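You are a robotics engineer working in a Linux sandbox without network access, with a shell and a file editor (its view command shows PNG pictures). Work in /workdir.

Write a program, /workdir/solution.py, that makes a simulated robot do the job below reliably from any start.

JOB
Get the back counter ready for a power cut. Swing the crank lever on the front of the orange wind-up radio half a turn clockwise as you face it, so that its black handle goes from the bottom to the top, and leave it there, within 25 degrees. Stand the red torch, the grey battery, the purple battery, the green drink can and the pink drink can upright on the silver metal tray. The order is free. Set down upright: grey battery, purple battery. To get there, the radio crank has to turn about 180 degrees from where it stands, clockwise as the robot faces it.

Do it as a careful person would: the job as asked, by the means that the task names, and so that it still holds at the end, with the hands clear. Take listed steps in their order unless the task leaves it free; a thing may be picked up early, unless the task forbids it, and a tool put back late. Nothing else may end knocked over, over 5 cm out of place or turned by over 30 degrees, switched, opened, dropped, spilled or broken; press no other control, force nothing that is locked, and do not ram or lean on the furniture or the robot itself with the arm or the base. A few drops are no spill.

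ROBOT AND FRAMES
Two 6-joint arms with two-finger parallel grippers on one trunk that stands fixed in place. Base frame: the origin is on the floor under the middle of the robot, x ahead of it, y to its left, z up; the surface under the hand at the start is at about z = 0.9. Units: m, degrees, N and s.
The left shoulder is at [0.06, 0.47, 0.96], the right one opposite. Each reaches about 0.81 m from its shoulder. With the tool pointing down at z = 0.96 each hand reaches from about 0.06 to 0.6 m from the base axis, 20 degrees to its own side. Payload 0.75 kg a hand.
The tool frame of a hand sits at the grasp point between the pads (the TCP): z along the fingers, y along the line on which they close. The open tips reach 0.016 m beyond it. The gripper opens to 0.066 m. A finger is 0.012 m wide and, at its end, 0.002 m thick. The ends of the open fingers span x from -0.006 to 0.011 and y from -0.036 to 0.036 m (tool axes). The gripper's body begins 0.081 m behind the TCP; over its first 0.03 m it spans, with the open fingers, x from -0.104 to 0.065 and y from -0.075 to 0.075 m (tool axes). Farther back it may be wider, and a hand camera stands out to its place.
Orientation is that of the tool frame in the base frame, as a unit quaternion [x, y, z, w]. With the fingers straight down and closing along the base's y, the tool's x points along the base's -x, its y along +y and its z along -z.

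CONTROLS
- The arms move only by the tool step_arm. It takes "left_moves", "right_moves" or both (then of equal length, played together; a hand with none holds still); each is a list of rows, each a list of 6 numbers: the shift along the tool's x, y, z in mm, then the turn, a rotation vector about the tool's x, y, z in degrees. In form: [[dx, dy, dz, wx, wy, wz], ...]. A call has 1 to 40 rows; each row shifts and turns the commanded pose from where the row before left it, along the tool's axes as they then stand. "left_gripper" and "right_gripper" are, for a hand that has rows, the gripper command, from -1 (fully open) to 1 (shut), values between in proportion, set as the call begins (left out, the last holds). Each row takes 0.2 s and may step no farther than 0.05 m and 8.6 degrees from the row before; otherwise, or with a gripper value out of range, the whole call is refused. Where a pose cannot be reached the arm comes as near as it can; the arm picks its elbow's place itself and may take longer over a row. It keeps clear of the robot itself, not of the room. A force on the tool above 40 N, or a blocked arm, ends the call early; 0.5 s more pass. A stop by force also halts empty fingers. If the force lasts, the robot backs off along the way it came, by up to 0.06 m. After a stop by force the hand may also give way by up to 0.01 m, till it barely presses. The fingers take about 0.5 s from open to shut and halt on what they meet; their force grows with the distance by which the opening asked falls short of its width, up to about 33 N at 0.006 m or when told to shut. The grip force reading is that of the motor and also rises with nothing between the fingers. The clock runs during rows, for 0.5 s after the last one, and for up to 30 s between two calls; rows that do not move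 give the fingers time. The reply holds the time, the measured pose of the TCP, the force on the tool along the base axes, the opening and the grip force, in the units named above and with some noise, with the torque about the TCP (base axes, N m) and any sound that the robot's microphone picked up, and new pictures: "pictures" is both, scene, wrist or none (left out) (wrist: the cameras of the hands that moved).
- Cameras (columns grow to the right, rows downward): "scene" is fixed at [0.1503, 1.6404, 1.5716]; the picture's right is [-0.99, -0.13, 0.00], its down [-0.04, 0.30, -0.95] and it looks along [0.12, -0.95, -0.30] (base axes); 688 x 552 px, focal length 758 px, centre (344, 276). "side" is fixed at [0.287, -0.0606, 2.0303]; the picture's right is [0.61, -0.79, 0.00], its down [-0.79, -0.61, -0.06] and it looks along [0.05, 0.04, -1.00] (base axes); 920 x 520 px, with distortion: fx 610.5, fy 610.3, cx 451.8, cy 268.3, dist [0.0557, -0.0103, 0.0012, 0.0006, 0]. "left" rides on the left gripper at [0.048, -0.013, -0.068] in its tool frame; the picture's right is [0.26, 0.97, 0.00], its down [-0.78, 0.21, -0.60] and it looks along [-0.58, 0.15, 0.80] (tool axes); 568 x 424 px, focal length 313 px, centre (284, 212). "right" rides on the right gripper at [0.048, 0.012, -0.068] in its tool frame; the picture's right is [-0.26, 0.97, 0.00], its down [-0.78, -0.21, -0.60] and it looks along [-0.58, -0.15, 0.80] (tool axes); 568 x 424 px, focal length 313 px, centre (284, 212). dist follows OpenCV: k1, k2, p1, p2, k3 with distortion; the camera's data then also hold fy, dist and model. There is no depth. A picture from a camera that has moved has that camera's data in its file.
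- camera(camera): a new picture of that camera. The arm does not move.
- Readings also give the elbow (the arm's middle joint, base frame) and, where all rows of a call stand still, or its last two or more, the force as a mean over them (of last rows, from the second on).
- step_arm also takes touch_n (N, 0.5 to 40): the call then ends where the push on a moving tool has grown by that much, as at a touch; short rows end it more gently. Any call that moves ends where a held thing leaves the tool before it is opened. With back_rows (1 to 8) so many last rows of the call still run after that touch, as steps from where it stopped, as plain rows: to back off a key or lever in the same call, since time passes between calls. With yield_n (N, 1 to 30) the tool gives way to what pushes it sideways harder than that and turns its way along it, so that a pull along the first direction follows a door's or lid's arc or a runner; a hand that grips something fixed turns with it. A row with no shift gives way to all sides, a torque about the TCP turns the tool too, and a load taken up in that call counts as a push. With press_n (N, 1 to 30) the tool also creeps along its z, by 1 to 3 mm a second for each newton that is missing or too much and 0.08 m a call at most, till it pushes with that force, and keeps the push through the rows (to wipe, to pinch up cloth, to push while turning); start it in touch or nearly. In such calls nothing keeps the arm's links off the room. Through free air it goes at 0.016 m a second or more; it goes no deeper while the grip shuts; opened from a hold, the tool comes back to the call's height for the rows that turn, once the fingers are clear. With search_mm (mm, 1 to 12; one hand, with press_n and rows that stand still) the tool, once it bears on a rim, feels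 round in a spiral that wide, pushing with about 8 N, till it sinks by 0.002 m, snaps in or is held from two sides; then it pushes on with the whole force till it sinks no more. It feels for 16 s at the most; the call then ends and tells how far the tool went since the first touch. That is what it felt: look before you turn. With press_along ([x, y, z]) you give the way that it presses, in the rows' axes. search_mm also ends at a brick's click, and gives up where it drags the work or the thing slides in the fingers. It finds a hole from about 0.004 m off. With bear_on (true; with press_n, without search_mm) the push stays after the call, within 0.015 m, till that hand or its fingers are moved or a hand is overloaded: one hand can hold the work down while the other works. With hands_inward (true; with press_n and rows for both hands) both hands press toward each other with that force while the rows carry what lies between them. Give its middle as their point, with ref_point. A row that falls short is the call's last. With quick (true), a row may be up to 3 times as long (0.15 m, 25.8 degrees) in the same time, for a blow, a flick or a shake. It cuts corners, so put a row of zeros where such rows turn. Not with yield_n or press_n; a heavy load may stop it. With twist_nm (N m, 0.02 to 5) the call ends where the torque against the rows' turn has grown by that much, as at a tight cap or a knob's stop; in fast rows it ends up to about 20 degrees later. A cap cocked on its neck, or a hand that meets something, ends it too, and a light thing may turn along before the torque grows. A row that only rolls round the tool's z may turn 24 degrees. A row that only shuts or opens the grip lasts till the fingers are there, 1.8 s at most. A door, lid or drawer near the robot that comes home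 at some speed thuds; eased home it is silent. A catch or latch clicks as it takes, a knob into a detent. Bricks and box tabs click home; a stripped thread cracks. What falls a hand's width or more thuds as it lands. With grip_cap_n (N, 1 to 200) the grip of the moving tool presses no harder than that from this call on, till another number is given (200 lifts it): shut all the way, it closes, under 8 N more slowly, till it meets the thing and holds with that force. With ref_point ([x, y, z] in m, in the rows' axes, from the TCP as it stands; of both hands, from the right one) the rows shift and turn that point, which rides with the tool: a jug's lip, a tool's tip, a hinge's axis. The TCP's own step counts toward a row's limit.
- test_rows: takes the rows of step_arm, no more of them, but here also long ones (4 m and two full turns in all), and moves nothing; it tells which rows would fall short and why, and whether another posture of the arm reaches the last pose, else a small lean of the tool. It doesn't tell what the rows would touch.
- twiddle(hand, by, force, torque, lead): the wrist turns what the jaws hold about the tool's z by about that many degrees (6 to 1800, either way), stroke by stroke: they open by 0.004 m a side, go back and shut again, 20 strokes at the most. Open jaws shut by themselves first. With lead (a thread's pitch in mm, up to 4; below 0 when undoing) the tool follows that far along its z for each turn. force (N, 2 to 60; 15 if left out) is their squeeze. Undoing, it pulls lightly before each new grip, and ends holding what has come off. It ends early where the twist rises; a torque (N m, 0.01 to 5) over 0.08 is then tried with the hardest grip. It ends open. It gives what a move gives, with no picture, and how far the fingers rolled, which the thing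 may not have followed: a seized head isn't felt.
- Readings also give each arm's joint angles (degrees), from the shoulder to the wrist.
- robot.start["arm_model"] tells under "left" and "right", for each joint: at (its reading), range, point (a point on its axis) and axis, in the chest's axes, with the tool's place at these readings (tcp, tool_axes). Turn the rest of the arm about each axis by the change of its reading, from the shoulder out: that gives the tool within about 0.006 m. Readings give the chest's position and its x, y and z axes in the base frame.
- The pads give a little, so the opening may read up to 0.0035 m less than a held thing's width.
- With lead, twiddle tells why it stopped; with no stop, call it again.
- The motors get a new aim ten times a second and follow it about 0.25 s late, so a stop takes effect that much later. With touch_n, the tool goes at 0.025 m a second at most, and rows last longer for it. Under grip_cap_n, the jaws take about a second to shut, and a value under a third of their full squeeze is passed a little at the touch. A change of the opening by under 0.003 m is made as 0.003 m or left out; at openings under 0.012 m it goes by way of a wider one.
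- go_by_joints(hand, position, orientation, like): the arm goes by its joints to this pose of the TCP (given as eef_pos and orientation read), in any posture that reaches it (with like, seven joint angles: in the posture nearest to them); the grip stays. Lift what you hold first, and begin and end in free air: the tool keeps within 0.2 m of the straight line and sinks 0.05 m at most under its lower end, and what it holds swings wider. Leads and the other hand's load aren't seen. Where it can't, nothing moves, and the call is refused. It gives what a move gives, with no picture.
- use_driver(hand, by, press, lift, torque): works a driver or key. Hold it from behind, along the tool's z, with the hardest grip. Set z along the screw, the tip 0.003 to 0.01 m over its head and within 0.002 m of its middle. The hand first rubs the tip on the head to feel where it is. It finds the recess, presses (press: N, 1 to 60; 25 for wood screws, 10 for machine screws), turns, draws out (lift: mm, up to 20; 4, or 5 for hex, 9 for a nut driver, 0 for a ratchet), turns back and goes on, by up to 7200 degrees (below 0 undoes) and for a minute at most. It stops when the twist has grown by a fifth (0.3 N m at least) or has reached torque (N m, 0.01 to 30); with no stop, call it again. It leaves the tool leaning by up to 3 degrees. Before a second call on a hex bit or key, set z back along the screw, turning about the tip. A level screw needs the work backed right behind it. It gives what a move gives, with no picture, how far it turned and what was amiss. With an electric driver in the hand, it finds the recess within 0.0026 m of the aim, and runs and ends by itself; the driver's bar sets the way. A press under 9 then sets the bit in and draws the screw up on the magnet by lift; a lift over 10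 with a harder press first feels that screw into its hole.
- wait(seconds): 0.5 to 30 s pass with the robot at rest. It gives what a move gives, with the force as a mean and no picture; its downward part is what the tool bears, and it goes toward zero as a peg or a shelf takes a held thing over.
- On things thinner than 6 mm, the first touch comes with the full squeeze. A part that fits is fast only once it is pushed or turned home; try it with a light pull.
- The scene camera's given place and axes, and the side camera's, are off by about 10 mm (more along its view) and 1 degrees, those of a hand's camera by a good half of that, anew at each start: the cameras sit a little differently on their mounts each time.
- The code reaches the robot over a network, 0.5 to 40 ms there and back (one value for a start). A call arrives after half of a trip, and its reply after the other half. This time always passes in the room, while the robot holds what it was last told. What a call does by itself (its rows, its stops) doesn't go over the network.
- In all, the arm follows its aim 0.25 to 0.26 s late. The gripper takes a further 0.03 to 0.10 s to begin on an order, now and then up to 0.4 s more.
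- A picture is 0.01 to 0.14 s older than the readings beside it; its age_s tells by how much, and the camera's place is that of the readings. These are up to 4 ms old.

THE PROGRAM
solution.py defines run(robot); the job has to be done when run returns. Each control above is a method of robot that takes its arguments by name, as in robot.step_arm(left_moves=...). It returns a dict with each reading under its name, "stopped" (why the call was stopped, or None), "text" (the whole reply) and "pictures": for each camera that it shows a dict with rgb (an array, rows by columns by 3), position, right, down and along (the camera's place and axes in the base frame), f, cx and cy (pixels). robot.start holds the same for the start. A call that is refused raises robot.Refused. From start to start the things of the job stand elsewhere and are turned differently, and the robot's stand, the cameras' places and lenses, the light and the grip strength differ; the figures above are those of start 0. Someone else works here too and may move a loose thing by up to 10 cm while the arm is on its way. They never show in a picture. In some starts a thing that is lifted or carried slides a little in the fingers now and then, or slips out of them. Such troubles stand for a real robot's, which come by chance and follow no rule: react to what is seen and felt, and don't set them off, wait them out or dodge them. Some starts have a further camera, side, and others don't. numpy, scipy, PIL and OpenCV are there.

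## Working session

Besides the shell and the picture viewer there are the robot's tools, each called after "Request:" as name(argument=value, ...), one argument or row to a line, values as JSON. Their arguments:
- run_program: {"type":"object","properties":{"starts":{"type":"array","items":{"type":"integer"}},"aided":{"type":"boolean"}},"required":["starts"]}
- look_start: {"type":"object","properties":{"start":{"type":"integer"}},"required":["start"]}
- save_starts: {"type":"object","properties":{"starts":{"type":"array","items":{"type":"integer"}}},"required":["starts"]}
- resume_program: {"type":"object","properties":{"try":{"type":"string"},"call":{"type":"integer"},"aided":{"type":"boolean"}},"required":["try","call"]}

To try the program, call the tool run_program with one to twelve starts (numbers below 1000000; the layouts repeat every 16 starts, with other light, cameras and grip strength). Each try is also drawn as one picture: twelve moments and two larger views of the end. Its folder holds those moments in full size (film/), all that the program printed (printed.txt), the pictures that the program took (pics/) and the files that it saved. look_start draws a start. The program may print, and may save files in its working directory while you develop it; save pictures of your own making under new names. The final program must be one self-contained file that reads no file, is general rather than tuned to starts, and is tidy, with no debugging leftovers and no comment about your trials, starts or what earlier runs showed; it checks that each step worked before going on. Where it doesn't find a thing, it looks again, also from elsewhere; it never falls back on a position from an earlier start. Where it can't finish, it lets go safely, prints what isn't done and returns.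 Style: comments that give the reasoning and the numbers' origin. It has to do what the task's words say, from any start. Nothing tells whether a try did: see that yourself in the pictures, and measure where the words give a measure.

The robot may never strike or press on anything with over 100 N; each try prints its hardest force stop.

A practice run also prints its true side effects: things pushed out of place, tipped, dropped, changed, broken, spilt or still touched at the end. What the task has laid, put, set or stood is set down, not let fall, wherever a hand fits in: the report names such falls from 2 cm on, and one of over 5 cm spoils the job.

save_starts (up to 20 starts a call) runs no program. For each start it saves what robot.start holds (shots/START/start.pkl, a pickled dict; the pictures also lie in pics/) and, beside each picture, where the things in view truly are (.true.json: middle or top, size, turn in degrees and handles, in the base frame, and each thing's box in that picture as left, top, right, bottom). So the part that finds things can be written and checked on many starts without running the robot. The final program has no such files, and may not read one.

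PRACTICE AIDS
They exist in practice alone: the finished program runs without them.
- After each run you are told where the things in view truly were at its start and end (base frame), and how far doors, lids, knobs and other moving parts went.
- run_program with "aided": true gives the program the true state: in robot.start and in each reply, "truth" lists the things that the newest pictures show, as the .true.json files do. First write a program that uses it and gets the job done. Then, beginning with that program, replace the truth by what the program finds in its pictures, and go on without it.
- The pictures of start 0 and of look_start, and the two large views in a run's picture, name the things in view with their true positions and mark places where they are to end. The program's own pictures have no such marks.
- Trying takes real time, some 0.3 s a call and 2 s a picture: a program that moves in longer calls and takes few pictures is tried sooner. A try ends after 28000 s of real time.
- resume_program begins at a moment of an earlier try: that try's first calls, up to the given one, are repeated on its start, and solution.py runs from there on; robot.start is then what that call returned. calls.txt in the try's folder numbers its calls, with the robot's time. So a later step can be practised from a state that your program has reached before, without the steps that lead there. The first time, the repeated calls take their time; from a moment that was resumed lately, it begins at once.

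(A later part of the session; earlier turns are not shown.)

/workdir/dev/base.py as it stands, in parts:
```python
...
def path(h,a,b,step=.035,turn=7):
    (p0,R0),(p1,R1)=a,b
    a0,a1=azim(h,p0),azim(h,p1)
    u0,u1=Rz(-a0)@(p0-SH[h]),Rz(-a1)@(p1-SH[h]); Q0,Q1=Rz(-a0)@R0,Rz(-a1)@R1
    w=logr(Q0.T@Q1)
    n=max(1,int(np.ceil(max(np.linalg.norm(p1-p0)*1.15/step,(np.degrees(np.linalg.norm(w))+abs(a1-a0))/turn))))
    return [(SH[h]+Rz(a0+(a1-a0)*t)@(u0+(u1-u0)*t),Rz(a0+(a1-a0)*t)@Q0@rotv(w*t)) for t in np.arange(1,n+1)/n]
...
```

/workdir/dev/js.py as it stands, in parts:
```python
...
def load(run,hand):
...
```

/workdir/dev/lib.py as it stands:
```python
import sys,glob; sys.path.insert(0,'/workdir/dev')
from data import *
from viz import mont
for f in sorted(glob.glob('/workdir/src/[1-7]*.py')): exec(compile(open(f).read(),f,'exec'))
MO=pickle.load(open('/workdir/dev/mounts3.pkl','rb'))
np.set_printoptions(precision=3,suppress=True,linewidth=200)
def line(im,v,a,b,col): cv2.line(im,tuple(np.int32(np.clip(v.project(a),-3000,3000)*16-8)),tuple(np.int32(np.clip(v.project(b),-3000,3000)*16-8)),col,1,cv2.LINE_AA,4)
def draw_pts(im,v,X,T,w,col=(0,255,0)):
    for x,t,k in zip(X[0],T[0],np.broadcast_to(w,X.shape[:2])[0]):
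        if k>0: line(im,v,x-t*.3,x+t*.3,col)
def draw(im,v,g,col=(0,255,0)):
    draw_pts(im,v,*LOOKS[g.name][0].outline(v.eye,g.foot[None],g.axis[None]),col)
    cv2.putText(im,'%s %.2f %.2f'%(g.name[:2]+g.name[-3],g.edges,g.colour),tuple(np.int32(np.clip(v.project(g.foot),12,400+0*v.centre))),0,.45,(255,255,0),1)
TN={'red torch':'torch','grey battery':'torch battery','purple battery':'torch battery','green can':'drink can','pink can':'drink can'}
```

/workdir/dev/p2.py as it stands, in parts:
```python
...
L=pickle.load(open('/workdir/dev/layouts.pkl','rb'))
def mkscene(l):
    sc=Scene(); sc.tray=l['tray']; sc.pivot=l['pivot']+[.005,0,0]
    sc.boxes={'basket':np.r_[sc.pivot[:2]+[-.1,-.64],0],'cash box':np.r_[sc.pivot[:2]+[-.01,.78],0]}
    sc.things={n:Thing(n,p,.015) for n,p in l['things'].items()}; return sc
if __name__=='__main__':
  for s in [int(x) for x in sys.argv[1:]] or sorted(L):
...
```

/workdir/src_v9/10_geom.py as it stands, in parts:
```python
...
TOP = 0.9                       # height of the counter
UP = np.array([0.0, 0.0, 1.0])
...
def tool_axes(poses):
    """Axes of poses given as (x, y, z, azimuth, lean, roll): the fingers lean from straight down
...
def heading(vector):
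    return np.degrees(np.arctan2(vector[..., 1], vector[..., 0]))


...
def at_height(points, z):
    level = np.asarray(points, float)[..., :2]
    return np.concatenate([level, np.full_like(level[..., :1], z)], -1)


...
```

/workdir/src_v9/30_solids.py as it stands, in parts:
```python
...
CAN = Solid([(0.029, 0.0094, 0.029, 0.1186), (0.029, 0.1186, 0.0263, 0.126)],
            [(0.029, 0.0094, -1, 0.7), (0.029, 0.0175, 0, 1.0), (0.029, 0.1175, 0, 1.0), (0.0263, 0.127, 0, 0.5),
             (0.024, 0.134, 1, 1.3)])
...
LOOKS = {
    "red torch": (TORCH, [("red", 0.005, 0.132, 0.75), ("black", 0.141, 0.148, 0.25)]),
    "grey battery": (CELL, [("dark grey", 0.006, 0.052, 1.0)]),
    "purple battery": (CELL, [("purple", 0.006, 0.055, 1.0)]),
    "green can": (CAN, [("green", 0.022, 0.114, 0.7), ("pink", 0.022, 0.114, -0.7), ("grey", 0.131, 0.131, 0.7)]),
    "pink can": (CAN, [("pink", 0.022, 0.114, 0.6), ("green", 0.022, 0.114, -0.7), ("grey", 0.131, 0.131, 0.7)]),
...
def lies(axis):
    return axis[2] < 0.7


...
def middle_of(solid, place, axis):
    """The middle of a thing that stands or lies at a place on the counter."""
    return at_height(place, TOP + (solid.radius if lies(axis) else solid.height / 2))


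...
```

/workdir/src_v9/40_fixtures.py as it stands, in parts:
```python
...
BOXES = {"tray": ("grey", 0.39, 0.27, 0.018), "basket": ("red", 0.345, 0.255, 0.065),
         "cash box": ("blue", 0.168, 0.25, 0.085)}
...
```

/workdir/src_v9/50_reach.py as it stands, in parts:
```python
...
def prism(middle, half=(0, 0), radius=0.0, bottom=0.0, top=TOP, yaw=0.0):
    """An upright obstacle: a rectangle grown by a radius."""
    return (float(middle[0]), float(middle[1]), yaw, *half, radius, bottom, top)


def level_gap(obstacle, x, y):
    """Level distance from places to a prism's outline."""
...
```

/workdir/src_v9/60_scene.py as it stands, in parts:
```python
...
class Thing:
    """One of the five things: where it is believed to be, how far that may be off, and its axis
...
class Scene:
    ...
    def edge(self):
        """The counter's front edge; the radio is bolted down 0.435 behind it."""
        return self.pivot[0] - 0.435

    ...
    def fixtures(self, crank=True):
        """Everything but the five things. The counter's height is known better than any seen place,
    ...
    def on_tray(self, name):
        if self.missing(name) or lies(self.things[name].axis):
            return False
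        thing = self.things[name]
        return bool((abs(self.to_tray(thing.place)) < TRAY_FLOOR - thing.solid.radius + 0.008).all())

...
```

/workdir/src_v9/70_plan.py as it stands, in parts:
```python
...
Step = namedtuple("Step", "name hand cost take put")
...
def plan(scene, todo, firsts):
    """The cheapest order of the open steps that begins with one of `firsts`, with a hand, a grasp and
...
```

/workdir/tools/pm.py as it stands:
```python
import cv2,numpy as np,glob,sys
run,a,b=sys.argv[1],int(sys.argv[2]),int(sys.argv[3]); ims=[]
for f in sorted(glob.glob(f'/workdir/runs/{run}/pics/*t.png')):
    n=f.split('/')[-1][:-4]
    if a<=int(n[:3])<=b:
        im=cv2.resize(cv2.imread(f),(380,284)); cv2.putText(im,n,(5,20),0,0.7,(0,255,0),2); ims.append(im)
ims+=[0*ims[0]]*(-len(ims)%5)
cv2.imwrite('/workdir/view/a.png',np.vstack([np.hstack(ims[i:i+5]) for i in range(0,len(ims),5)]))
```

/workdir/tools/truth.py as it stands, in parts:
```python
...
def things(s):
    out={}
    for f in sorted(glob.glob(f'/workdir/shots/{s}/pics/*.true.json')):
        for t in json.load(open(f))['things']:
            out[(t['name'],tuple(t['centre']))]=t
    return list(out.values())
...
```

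View /workdir/view/a.png

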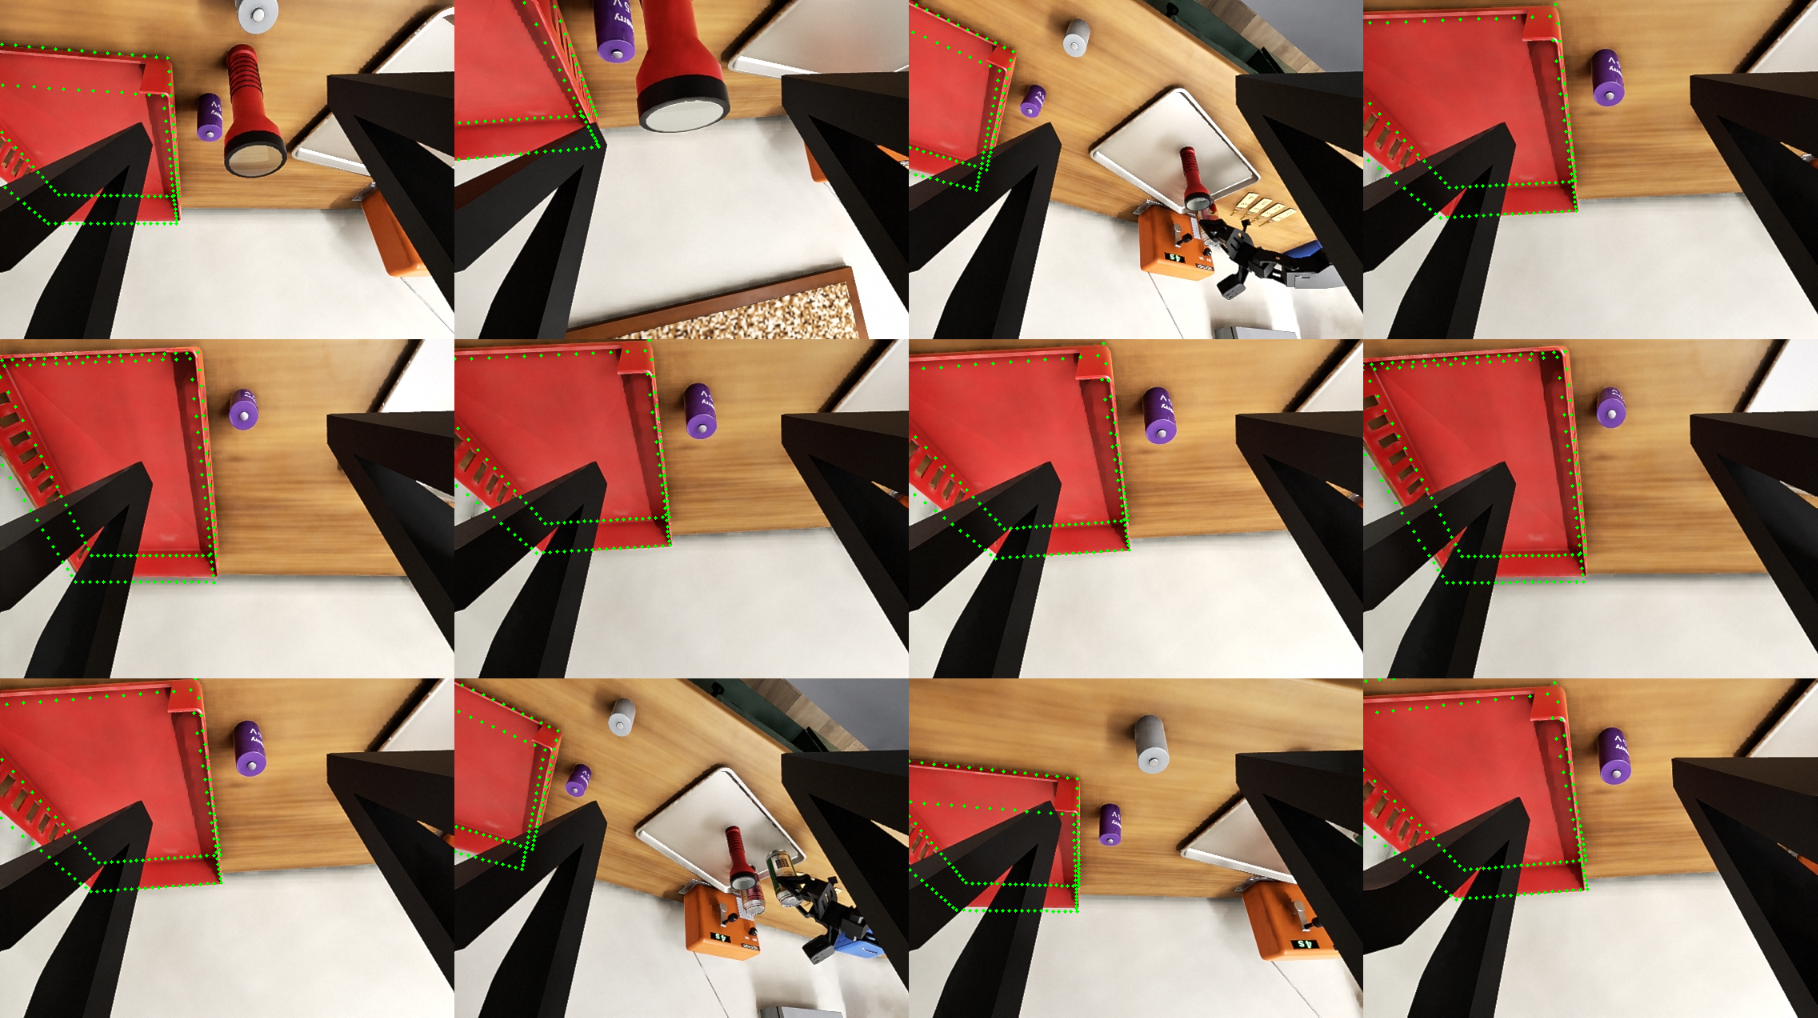

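```bash
cd /workdir && export OMP_NUM_THREADS=1 OPENBLAS_NUM_THREADS=1 && cat > dev/s1.py <<'EOF'
"toppled cases: planning only"
from p2 import *
import os,copy as cp
def plans():
    if os.path.exists('/workdir/dev/plans.pkl'): return pickle.load(open('/workdir/dev/plans.pkl','rb'))
    P={}
    for s in sorted(L):
        sc=mkscene(L[s]); P[s]=[tuple(x) for x in plan(sc,list(LOOKS),list(LOOKS))]; print(s,[(x[0],x[1],round(x[2],2)) for x in P[s]],flush=True)
    pickle.dump(P,open('/workdir/dev/plans.pkl','wb')); return P
def body(t): return t.place+np.linspace(-.5,.5,5)[:,None]*(t.solid.height-t.solid.radius)*t.axis*[1,1,0]
def free(sc,t,rim=False):
    b=body(t); obs=[o.prism(-0.5*o.error) for o in sc.things.values() if o.name!=t.name]+[prism(p,(BOXES[n][1]/2,BOXES[n][2]/2),yaw=p[2]) for n,p in sc.boxes.items()]+sc.fixtures()[3:4]
    if rim: obs+=sc.fixtures()[-4:]
    return min(min(level_gap(o,*b.T[:2]).min() for o in obs)-t.solid.radius, t.place[0]-sc.edge()-.01)
def case(i):
    r=np.random.default_rng(i); s=sorted(L)[i%len(L)]
    while True:
        sc=mkscene(L[s]); sc.angle=180.; st=[Step(*x) for x in P[s]]; k=r.integers(5)
        for x in st[:k]: sc.things[x.name]=Thing(x.name,at_height(x.put,TOP),.01)
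        x=st[k]; a=r.uniform(0,2*np.pi); ax=np.array([np.cos(a),np.sin(a),0]); so=LOOKS[x.name][0]
        if so is CAN and r.random()<.5: continue
        p=at_height(x.take+r.random()*(x.put-x.take),TOP)+ax*(so.height/2+so.radius)+np.cross(UP,ax)*r.normal()*.04
        t=sc.things[x.name]=Thing(x.name,p,.012,ax)
        if free(sc,t)>0: return s,sc,x.name
P=plans()
if __name__=='__main__':
  res=[]
  for i in (range(int(sys.argv[1]),int(sys.argv[2])) if len(sys.argv)==3 else map(int,sys.argv[1].split(','))):
    s,sc,name=case(i); t=sc.things[name]; txt='%3d L%-2d %-14s %s %4.0f:'%(i,s,name,t.place[:2],heading(t.axis)); t0=time.process_time(); worst=0; ok=False; nf=0
    for it in range(10):
        todo=[n for n in LOOKS if not sc.on_tray(n)]
        x=plan(sc,todo,todo)[0]; t=sc.things[x.name]
        if x.name!=name: sc.things[x.name]=Thing(x.name,at_height(x.put,TOP),.01); txt+=' .'; continue
        worst=max(worst,x.cost)
        A,Bx=tool_axes(x.take),tool_axes(x.put); ax=Bx@A.T@t.axis; mid=x.put[:3]+Bx@A.T@(middle_of(t.solid,t.place,t.axis)-x.take[:3])
        txt+=' %s%s %.1f L%.0f'%('F' if lies(ax) else 'C',x.hand[0],x.cost,np.degrees(np.arccos(-A[:,2]@t.axis)))
        if x.cost>8: break
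        if not lies(ax): ok=True; break
        t=sc.things[name]=Thing(name,at_height(mid,TOP)+np.r_[np.random.default_rng(it).normal(size=2)*.008,0],.01,ax); nf+=1
        txt+=' >%s %.0f g%.0f'%(t.place[:2],heading(ax),1000*free(sc,t,True))
        if nf>3: break
    res.append((ok,nf,worst,x.cost)); print(txt,'' if ok else 'FAIL','%.0fs'%(time.process_time()-t0),flush=True)
  res=np.array(res); print('ok',res[:,0].mean(),'fetches',np.bincount(res[:,1].astype(int)),'last>1',(res[:,3]>1).mean(),'last>2',(res[:,3]>2).mean())
EOF
cd dev && timeout 500 python s1.py 0 1 && (timeout 450 python s1.py 0 60 > a.txt & timeout 450 python s1.py 60 120 > b.txt; wait; cat a.txt b.txt)
```

```text
1 [('red torch', 'right', np.float64(0.1)), ('grey battery', 'right', np.float64(0.26)), ('green can', 'left', np.float64(0.16)), ('purple battery', 'right', np.float64(0.2)), ('pink can', 'left', np.float64(0.34))]
2 [('red torch', 'right', np.float64(0.12)), ('grey battery', 'right', np.float64(0.3)), ('purple battery', 'right', np.float64(0.21)), ('pink can', 'left', np.float64(0.25)), ('green can', 'left', np.float64(0.4))]
3 [('purple battery', 'right', np.float64(0.14)), ('red torch', 'right', np.float64(0.09)), ('grey battery', 'right', np.float64(0.23)), ('pink can', 'left', np.float64(0.16)), ('green can', 'left', np.float64(0.35))]
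5 [('green can', 'left', np.float64(0.18)), ('pink can', 'left', np.float64(0.21)), ('purple battery', 'right', np.float64(0.16)), ('red torch', 'right', np.float64(0.2)), ('grey battery', 'right', np.float64(0.22))]
6 [('green can', 'left', np.float64(0.13)), ('pink can', 'left', np.float64(0.11)), ('purple battery', 'right', np.float64(0.18)), ('red torch', 'right', np.float64(0.19)), ('grey battery', 'right', np.float64(0.26))]
7 [('pink can', 'left', np.float64(0.18)), ('green can', 'left', np.float64(0.12)), ('purple battery', 'right', np.float64(0.27)), ('red torch', 'left', np.float64(0.24)), ('grey battery', 'right', np.float64(0.5))]
8 [('pink can', 'left', np.float64(0.11)), ('green can', 'left', np.float64(0.13)), ('purple battery', 'right', np.float64(0.2)), ('red torch', 'right', np.float64(0.3)), ('grey battery', 'right', np.float64(0.49))]
9 [('red torch', 'right', np.float64(0.38)), ('grey battery', 'right', np.float64(0.17)), ('purple battery', 'right', np.float64(0.18)), ('green can', 'left', np.float64(0.23)), ('pink can', 'left', np.float64(0.33))]
10 [('red torch', 'right', np.float64(0.14)), ('grey battery', 'right', np.float64(0.21)), ('purple battery', 'right', np.float64(2.99)), ('pink can', 'left', np.float64(0.22)), ('green can', 'left', np.float64(0.51))]
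11 [('green can', 'left', np.float64(0.43)), ('pink can', 'left', np.float64(0.09)), ('red torch', 'right', np.float64(0.24)), ('purple battery', 'right', np.float64(0.23)), ('grey battery', 'right', np.float64(0.29))]
12 [('purple battery', 'right', np.float64(0.38)), ('red torch', 'right', np.float64(0.34)), ('grey battery', 'right', np.float64(0.4)), ('pink can', 'left', np.float64(0.19)), ('green can', 'left', np.float64(0.28))]
13 [('red torch', 'right', np.float64(0.35)), ('purple battery', 'right', np.float64(0.41)), ('grey battery', 'right', np.float64(0.29)), ('pink can', 'left', np.float64(0.12)), ('green can', 'left', np.float64(0.18))]
14 [('pink can', 'left', np.float64(0.13)), ('green can', 'left', np.float64(0.12)), ('red torch', 'right', np.float64(0.25)), ('purple battery', 'right', np.float64(0.18)), ('grey battery', 'right', np.float64(0.84))]
15 [('red torch', 'right', np.float64(0.1)), ('grey battery', 'right', np.float64(0.17)), ('purple battery', 'right', np.float64(0.19)), ('green can', 'left', np.float64(0.26)), ('pink can', 'left', np.float64(0.32))]
16 [('red torch', 'right', np.float64(0.09)), ('purple battery', 'right', np.float64(0.18)), ('pink can', 'left', np.float64(0.19)), ('grey battery', 'right', np.float64(0.27)), ('green can', 'left', np.float64(0.27))]
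20 [('red torch', 'right', np.float64(0.23)), ('grey battery', 'right', np.float64(0.27)), ('purple battery', 'right', np.float64(0.26)), ('green can', 'left', np.float64(0.38)), ('pink can', 'left', np.float64(0.19))]
  0 L1  purple battery [ 0.603 -0.171]    6: Fr 3.3 L125 >[ 0.455 -0.345] 34 g77 Cr 1.0 L62  1s
ok 1.0 fetches [0 1] last>1 1.0 last>2 0.0
  0 L1  purple battery [ 0.603 -0.171]    6: Fr 3.3 L125 >[ 0.455 -0.345] 34 g77 Cr 1.0 L62  1s
  1 L2  purple battery [ 0.602 -0.414]  -18: . Fr 1.9 L142 >[ 0.476 -0.438] 34 g84 Cr 0.9 L55  1s
  2 L3  green can      [0.294 0.505]  107: Cl 0.4 L55  0s
  3 L5  grey battery   [ 0.47 -0.24]   85: Fr 2.1 L115 >[ 0.474 -0.446] 34 g111 Cr 0.8 L55  0s
  4 L6  grey battery   [ 0.365 -0.203] -141: Cr 0.6 L45  0s
  5 L7  red torch      [ 0.475 -0.105]  -69: Cr 1.4 L55  0s
  6 L8  purple battery [ 0.439 -0.13 ]  124: Cr 2.8 L62  0s
  7 L9  pink can       [0.523 0.25 ]  -37: Fl 1.7 L125 >[0.434 0.302] -55 g94 Cl 0.5 L62  0s
  8 L10 grey battery   [ 0.428 -0.196]  -76: . . . Cr 1.1 L45  1s
  9 L11 red torch      [ 0.358 -0.08 ]  103: . . Cl 1.4 L55  1s
 10 L12 pink can       [0.505 0.47 ]   75: Cl 0.2 L55  0s
 11 L13 red torch      [0.317 0.036]  180: . . Cl 1.2 L25  2s
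 12 L14 purple battery [ 0.526 -0.125]  -19: Fr 3.8 L142 >[ 0.381 -0.206] -6 g116 Cr 0.5 L55  1s
 13 L15 pink can       [0.535 0.192]  -52: Fl 1.7 L142 >[0.434 0.302] -55 g119 Cl 0.5 L62  0s
 14 L16 red torch      [0.445 0.088]  130: Cl 0.4 L55  1s
 15 L20 purple battery [0.404 0.035]  165: . Cl 2.6 L45  1s
 16 L1  green can      [0.319 0.266]  125: . . Cl 0.2 L45  1s
 17 L2  pink can       [0.469 0.118]   58: Cl 0.6 L45  0s
 18 L3  red torch      [0.428 0.113]   30: . Cl 2.1 L62  1s
 19 L5  purple battery [ 0.669 -0.378]  -27: . . Fr 1.9 L142 >[ 0.475 -0.449] 34 g114 Cr 1.4 L55  1s
 20 L6  grey battery   [ 0.382 -0.251]  166: Cr 0.5 L45  0s
 21 L7  green can      [0.491 0.435] -142: . . . Cl 0.2 L55  2s
 22 L8  red torch      [ 0.391 -0.253]   72: Cr 0.6 L62  0s
 23 L9  red torch      [ 0.295 -0.336] -129: . . . Cr 0.4 L45  2s
 24 L10 grey battery   [ 0.36  -0.185]  146: . . . Cr 1.1 L45  1s
 25 L11 red torch      [ 0.551 -0.369]    0: . Fr 2.9 L100 >[ 0.444 -0.283] 70 g46 Cr 0.4 L62  1s
 26 L12 grey battery   [ 0.327 -0.021] -103: . . Cr 0.6 L45  1s
 27 L13 red torch      [ 0.493 -0.041]  113: Cl 0.3 L45  1s
 28 L14 purple battery [ 0.465 -0.067]  -41: Cr 1.1 L45  0s
 29 L15 pink can       [0.338 0.228] -178: Cl 0.3 L35  0s
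 30 L16 red torch      [ 0.297 -0.168]  154: . . . Cr 0.9 L45  2s
 31 L20 purple battery [ 0.521 -0.092]   24: . Fr 2.5 L125 >[ 0.382 -0.2  ] 9 g105 Cr 0.8 L55  1s
 32 L1  red torch      [ 0.451 -0.062]  116: Cr 0.8 L62  1s
 33 L2  purple battery [ 0.436 -0.265]  129: Cr 1.7 L45  0s
 34 L3  purple battery [ 0.591 -0.186]  -46: . . . Fr 2.8 L135 >[ 0.451 -0.31 ] -24 g87 Cr 1.3 L55  3s
 35 L5  green can      [ 0.353 -0.083]  165: . Cr 0.3 L45  2s
 36 L6  green can      [0.309 0.142] -176: Cl 0.2 L55  1s
 37 L7  red torch      [ 0.387 -0.154] -107: Cr 0.4 L62  0s
 38 L8  green can      [0.36  0.265]   90: . . . Cl 0.2 L55  1s
 39 L9  purple battery [ 0.466 -0.139]  110: Fr 3.4 L142 >[ 0.413 -0.254] 54 g74 Cr 0.9 L62  1s
 40 L10 purple battery [ 0.568 -0.131] -110: . Cr 1.5 L45  1s
 41 L11 purple battery [ 0.577 -0.283]  -84: Cr 0.7 L45  0s
 42 L12 purple battery [0.37  0.092]  158: Cl 0.4 L55  1s
 43 L13 grey battery   [ 0.601 -0.288]   16: Fr 1.9 L125 >[ 0.435 -0.293] -5 g112 . Cr 0.9 L55  1s
 44 L14 purple battery [ 0.415 -0.051]   93: Fr 3.1 L142 >[ 0.381 -0.209] 17 g116 Cr 0.8 L55  1s
 45 L15 purple battery [ 0.556 -0.223]  -79: Cr 1.1 L45  0s
 46 L16 green can      [0.299 0.319] -136: Cl 0.3 L35  0s
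 47 L20 red torch      [ 0.387 -0.153]  -89: Cr 0.7 L62  1s
 48 L1  red torch      [ 0.362 -0.333] -146: Cr 0.2 L55  1s
 49 L2  grey battery   [ 0.472 -0.633] -124: . . Fr 4.6 L115 >[ 0.472 -0.541] -60 g96 Fr 1.8 L142 >[ 0.485 -0.559] -40 g83 Fr 1.8 L142 >[ 0.463 -0.54 ] -40 g103 Cr 1.2 L62  2s
 50 L3  pink can       [0.652 0.012]  -60: Fl 24.2 L142 FAIL 0s
 51 L5  grey battery   [ 0.496 -0.249]   80: Fr 2.4 L100 >[ 0.467 -0.389] -19 g46 Cr 0.8 L55  0s
 52 L6  grey battery   [ 0.366 -0.18 ] -153: Cr 0.9 L45  0s
 53 L7  red torch      [ 0.342 -0.141] -101: Cr 0.4 L62  0s
 54 L8  red torch      [ 0.324 -0.439] -120: Cr 0.4 L35  0s
 55 L9  grey battery   [ 0.556 -0.103] -106: Cr 0.6 L55  1s
 56 L10 grey battery   [ 0.478 -0.084]    6: . Fr 8.7 L100 FAIL 1s
 57 L11 purple battery [ 0.601 -0.15 ]   56: Fr 3.3 L142 >[ 0.435 -0.291] -20 g103 . Cr 0.6 L45  1s
 58 L12 grey battery   [ 0.318 -0.278]  -43: Fr 1.8 L142 >[ 0.377 -0.27 ] 2 g89 . . Cr 1.0 L55  1s
 59 L13 grey battery   [ 0.504 -0.162]  136: . . Cr 0.6 L45  1s
ok 0.9666666666666667 fetches [43 16  0  1] last>1 0.3 last>2 0.08333333333333333
 60 L14 green can      [0.487 0.362]   -3: . Fl 1.7 L125 >[0.465 0.405] -41 g102 . . Cl 0.5 L62  2s
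 61 L15 purple battery [ 0.501 -0.265]  -82: Cr 0.4 L45  0s
 62 L16 pink can       [0.374 0.156]  -91: Cl 0.8 L62  0s
 63 L20 purple battery [ 0.543 -0.199]   -3: . Fr 1.9 L142 >[ 0.412 -0.241] 2 g115 Cr 0.8 L55  1s
 64 L1  pink can       [0.555 0.195]  115: Cl 0.4 L62  0s
 65 L2  red torch      [ 0.332 -0.447] -173: . . . Cr 0.3 L45  2s
 66 L3  green can      [0.334 0.185]  166: Cl 0.5 L35  0s
 67 L5  purple battery [ 0.585 -0.345] -145: . . Cr 0.5 L45  1s
 68 L6  purple battery [ 0.507 -0.114]  -55: . Cr 1.3 L45  1s
 69 L7  pink can       [0.472 0.235] -170: . . . Cl 0.6 L45  2s
 70 L8  purple battery [ 0.498 -0.138]    1: . Fr 2.3 L115 >[ 0.412 -0.241] 2 g60 . Cr 0.8 L55  1s
 71 L9  pink can       [0.328 0.159] -170: Cl 0.8 L35  0s
 72 L10 green can      [0.406 0.367]   41: Cl 0.7 L55  0s
 73 L11 grey battery   [ 0.474 -0.293]  109: Cr 0.7 L55  0s
 74 L12 purple battery [0.422 0.047] -173: Cl 1.2 L55  1s
 75 L13 pink can       [0.569 0.331]   55: Cl 0.6 L62  0s
 76 L14 red torch      [0.456 0.019]   -5: Fl 2.4 L125 >[0.482 0.438] -34 g148 . . Cl 1.2 L55  1s
 77 L15 grey battery   [ 0.596 -0.283]   33: . Fr 2.0 L135 >[ 0.458 -0.339] 48 g105 . Cr 0.9 L55  2s
 78 L16 grey battery   [ 0.369 -0.287]  -31: Cr 0.6 L45  0s
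 79 L20 red torch      [ 0.328 -0.066]  135: . . Cl 0.4 L45  2s
 80 L1  purple battery [ 0.579 -0.329] -146: Cr 0.4 L45  0s
 81 L2  red torch      [ 0.442 -0.031]   76: Cl 0.6 L55  1s
 82 L3  grey battery   [ 0.405 -0.021]  129: . Fr 4.3 L115 >[ 0.381 -0.267] 49 g105 Cr 0.7 L55  1s
 83 L5  grey battery   [ 0.442 -0.386] -146: Cr 0.5 L45  0s
 84 L6  red torch      [ 0.398 -0.101]  -36: Cr 1.9 L55  0s
 85 L7  red torch      [0.323 0.029]  170: Cl 0.3 L45  0s
 86 L8  grey battery   [ 0.541 -0.112]   63: Fr 2.6 L142 >[ 0.435 -0.293] -5 g62 Cr 1.6 L62  0s
 87 L9  purple battery [ 0.464 -0.182]  173: Cr 1.1 L45  0s
 88 L10 purple battery [ 0.538 -0.207] -107: . Cr 3.4 L45  1s
 89 L11 grey battery   [ 0.511 -0.216]  -83: Cr 0.4 L45  0s
 90 L12 red torch      [0.466 0.111]   45: Cl 0.6 L45  1s
 91 L13 pink can       [0.558 0.308]  -32: . Fl 2.5 L125 >[0.473 0.457] -48 g71 Cl 0.3 L62  1s
 92 L14 red torch      [ 0.496 -0.08 ]   27: . Fr 2.7 L115 >[ 0.392 -0.199] 9 g79 Cr 0.5 L62  1s
 93 L15 pink can       [0.375 0.376]  157: Cl 0.4 L45  0s
 94 L16 red torch      [ 0.453 -0.157]  -76: . . Cr 1.1 L45  2s
 95 L20 purple battery [ 0.537 -0.205]  -31: . Fr 1.9 L142 >[ 0.412 -0.241] 2 g115 Cr 0.8 L55  1s
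 96 L1  pink can       [ 0.529 -0.058]  -96: Fl 7.1 L142 >[0.429 0.294] -10 g114 Cl 0.7 L62  0s
 97 L2  red torch      [ 0.349 -0.199]  156: Cr 0.2 L55  1s
 98 L3  red torch      [ 0.433 -0.262]  -54: . . . Cr 0.4 L62  1s
 99 L5  grey battery   [ 0.434 -0.381] -157: Cr 0.6 L45  0s
100 L6  grey battery   [ 0.454 -0.125]   -9: Cr 2.6 L62  0s
101 L7  green can      [0.49 0.41]  129: . . . Cl 0.2 L55  1s
102 L8  purple battery [ 0.389 -0.085] -149: Cr 1.1 L45  0s
103 L9  purple battery [ 0.581 -0.229]   81: Fr 2.0 L142 >[ 0.435 -0.293] -5 g119 Cr 0.7 L55  1s
104 L10 red torch      [ 0.411 -0.314]  -95: . . . Cr 2.0 L62  3s
105 L11 purple battery [ 0.517 -0.231] -178: Cr 0.5 L45  0s
106 L12 grey battery   [ 0.333 -0.134]   15: . . Cr 0.9 L55  1s
107 L13 red torch      [ 0.323 -0.076]  172: . Cl 0.7 L35  2s
108 L14 grey battery   [ 0.491 -0.228]  126: Cr 0.5 L45  0s
109 L15 purple battery [ 0.509 -0.26 ]  -57: Cr 0.4 L45  0s
110 L16 pink can       [0.345 0.259] -176: . Cl 0.3 L45  1s
111 L20 purple battery [ 0.521 -0.089]   61: . Fr 2.3 L125 >[ 0.382 -0.2  ] 9 g105 Cr 0.8 L55  1s
112 L1  red torch      [ 0.52  -0.221]   28: . . Fr 2.0 L100 >[ 0.476 -0.392] 41 g88 Cr 0.4 L62  2s
113 L2  grey battery   [ 0.598 -0.569]   54: . Cr 1.3 L62  1s
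114 L3  purple battery [ 0.527 -0.067]   51: . . Fr 3.5 L135 >[ 0.411 -0.254] 21 g110 Cr 0.9 L62  2s
115 L5  red torch      [ 0.339 -0.344] -143: Cr 0.3 L55  0s
116 L6  grey battery   [ 0.34  -0.146]  113: Cr 3.7 L55  0s
117 L7  pink can       [0.624 0.385]   57: Fl 2.0 L125 >[0.422 0.402] -27 g55 . . . Cl 0.5 L62  3s
118 L8  grey battery   [ 0.559 -0.142]   78: Fr 3.7 L142 >[ 0.435 -0.293] -5 g62 Cr 1.6 L62  0s
119 L9  purple battery [ 0.462 -0.167]  -96: Cr 1.0 L45  0s
ok 1.0 fetches [43 17] last>1 0.23333333333333334 last>2 0.06666666666666667
```

```bash
cd /workdir && python tools/pm.py 034_start151 320 450
```

```text
(no output)
```

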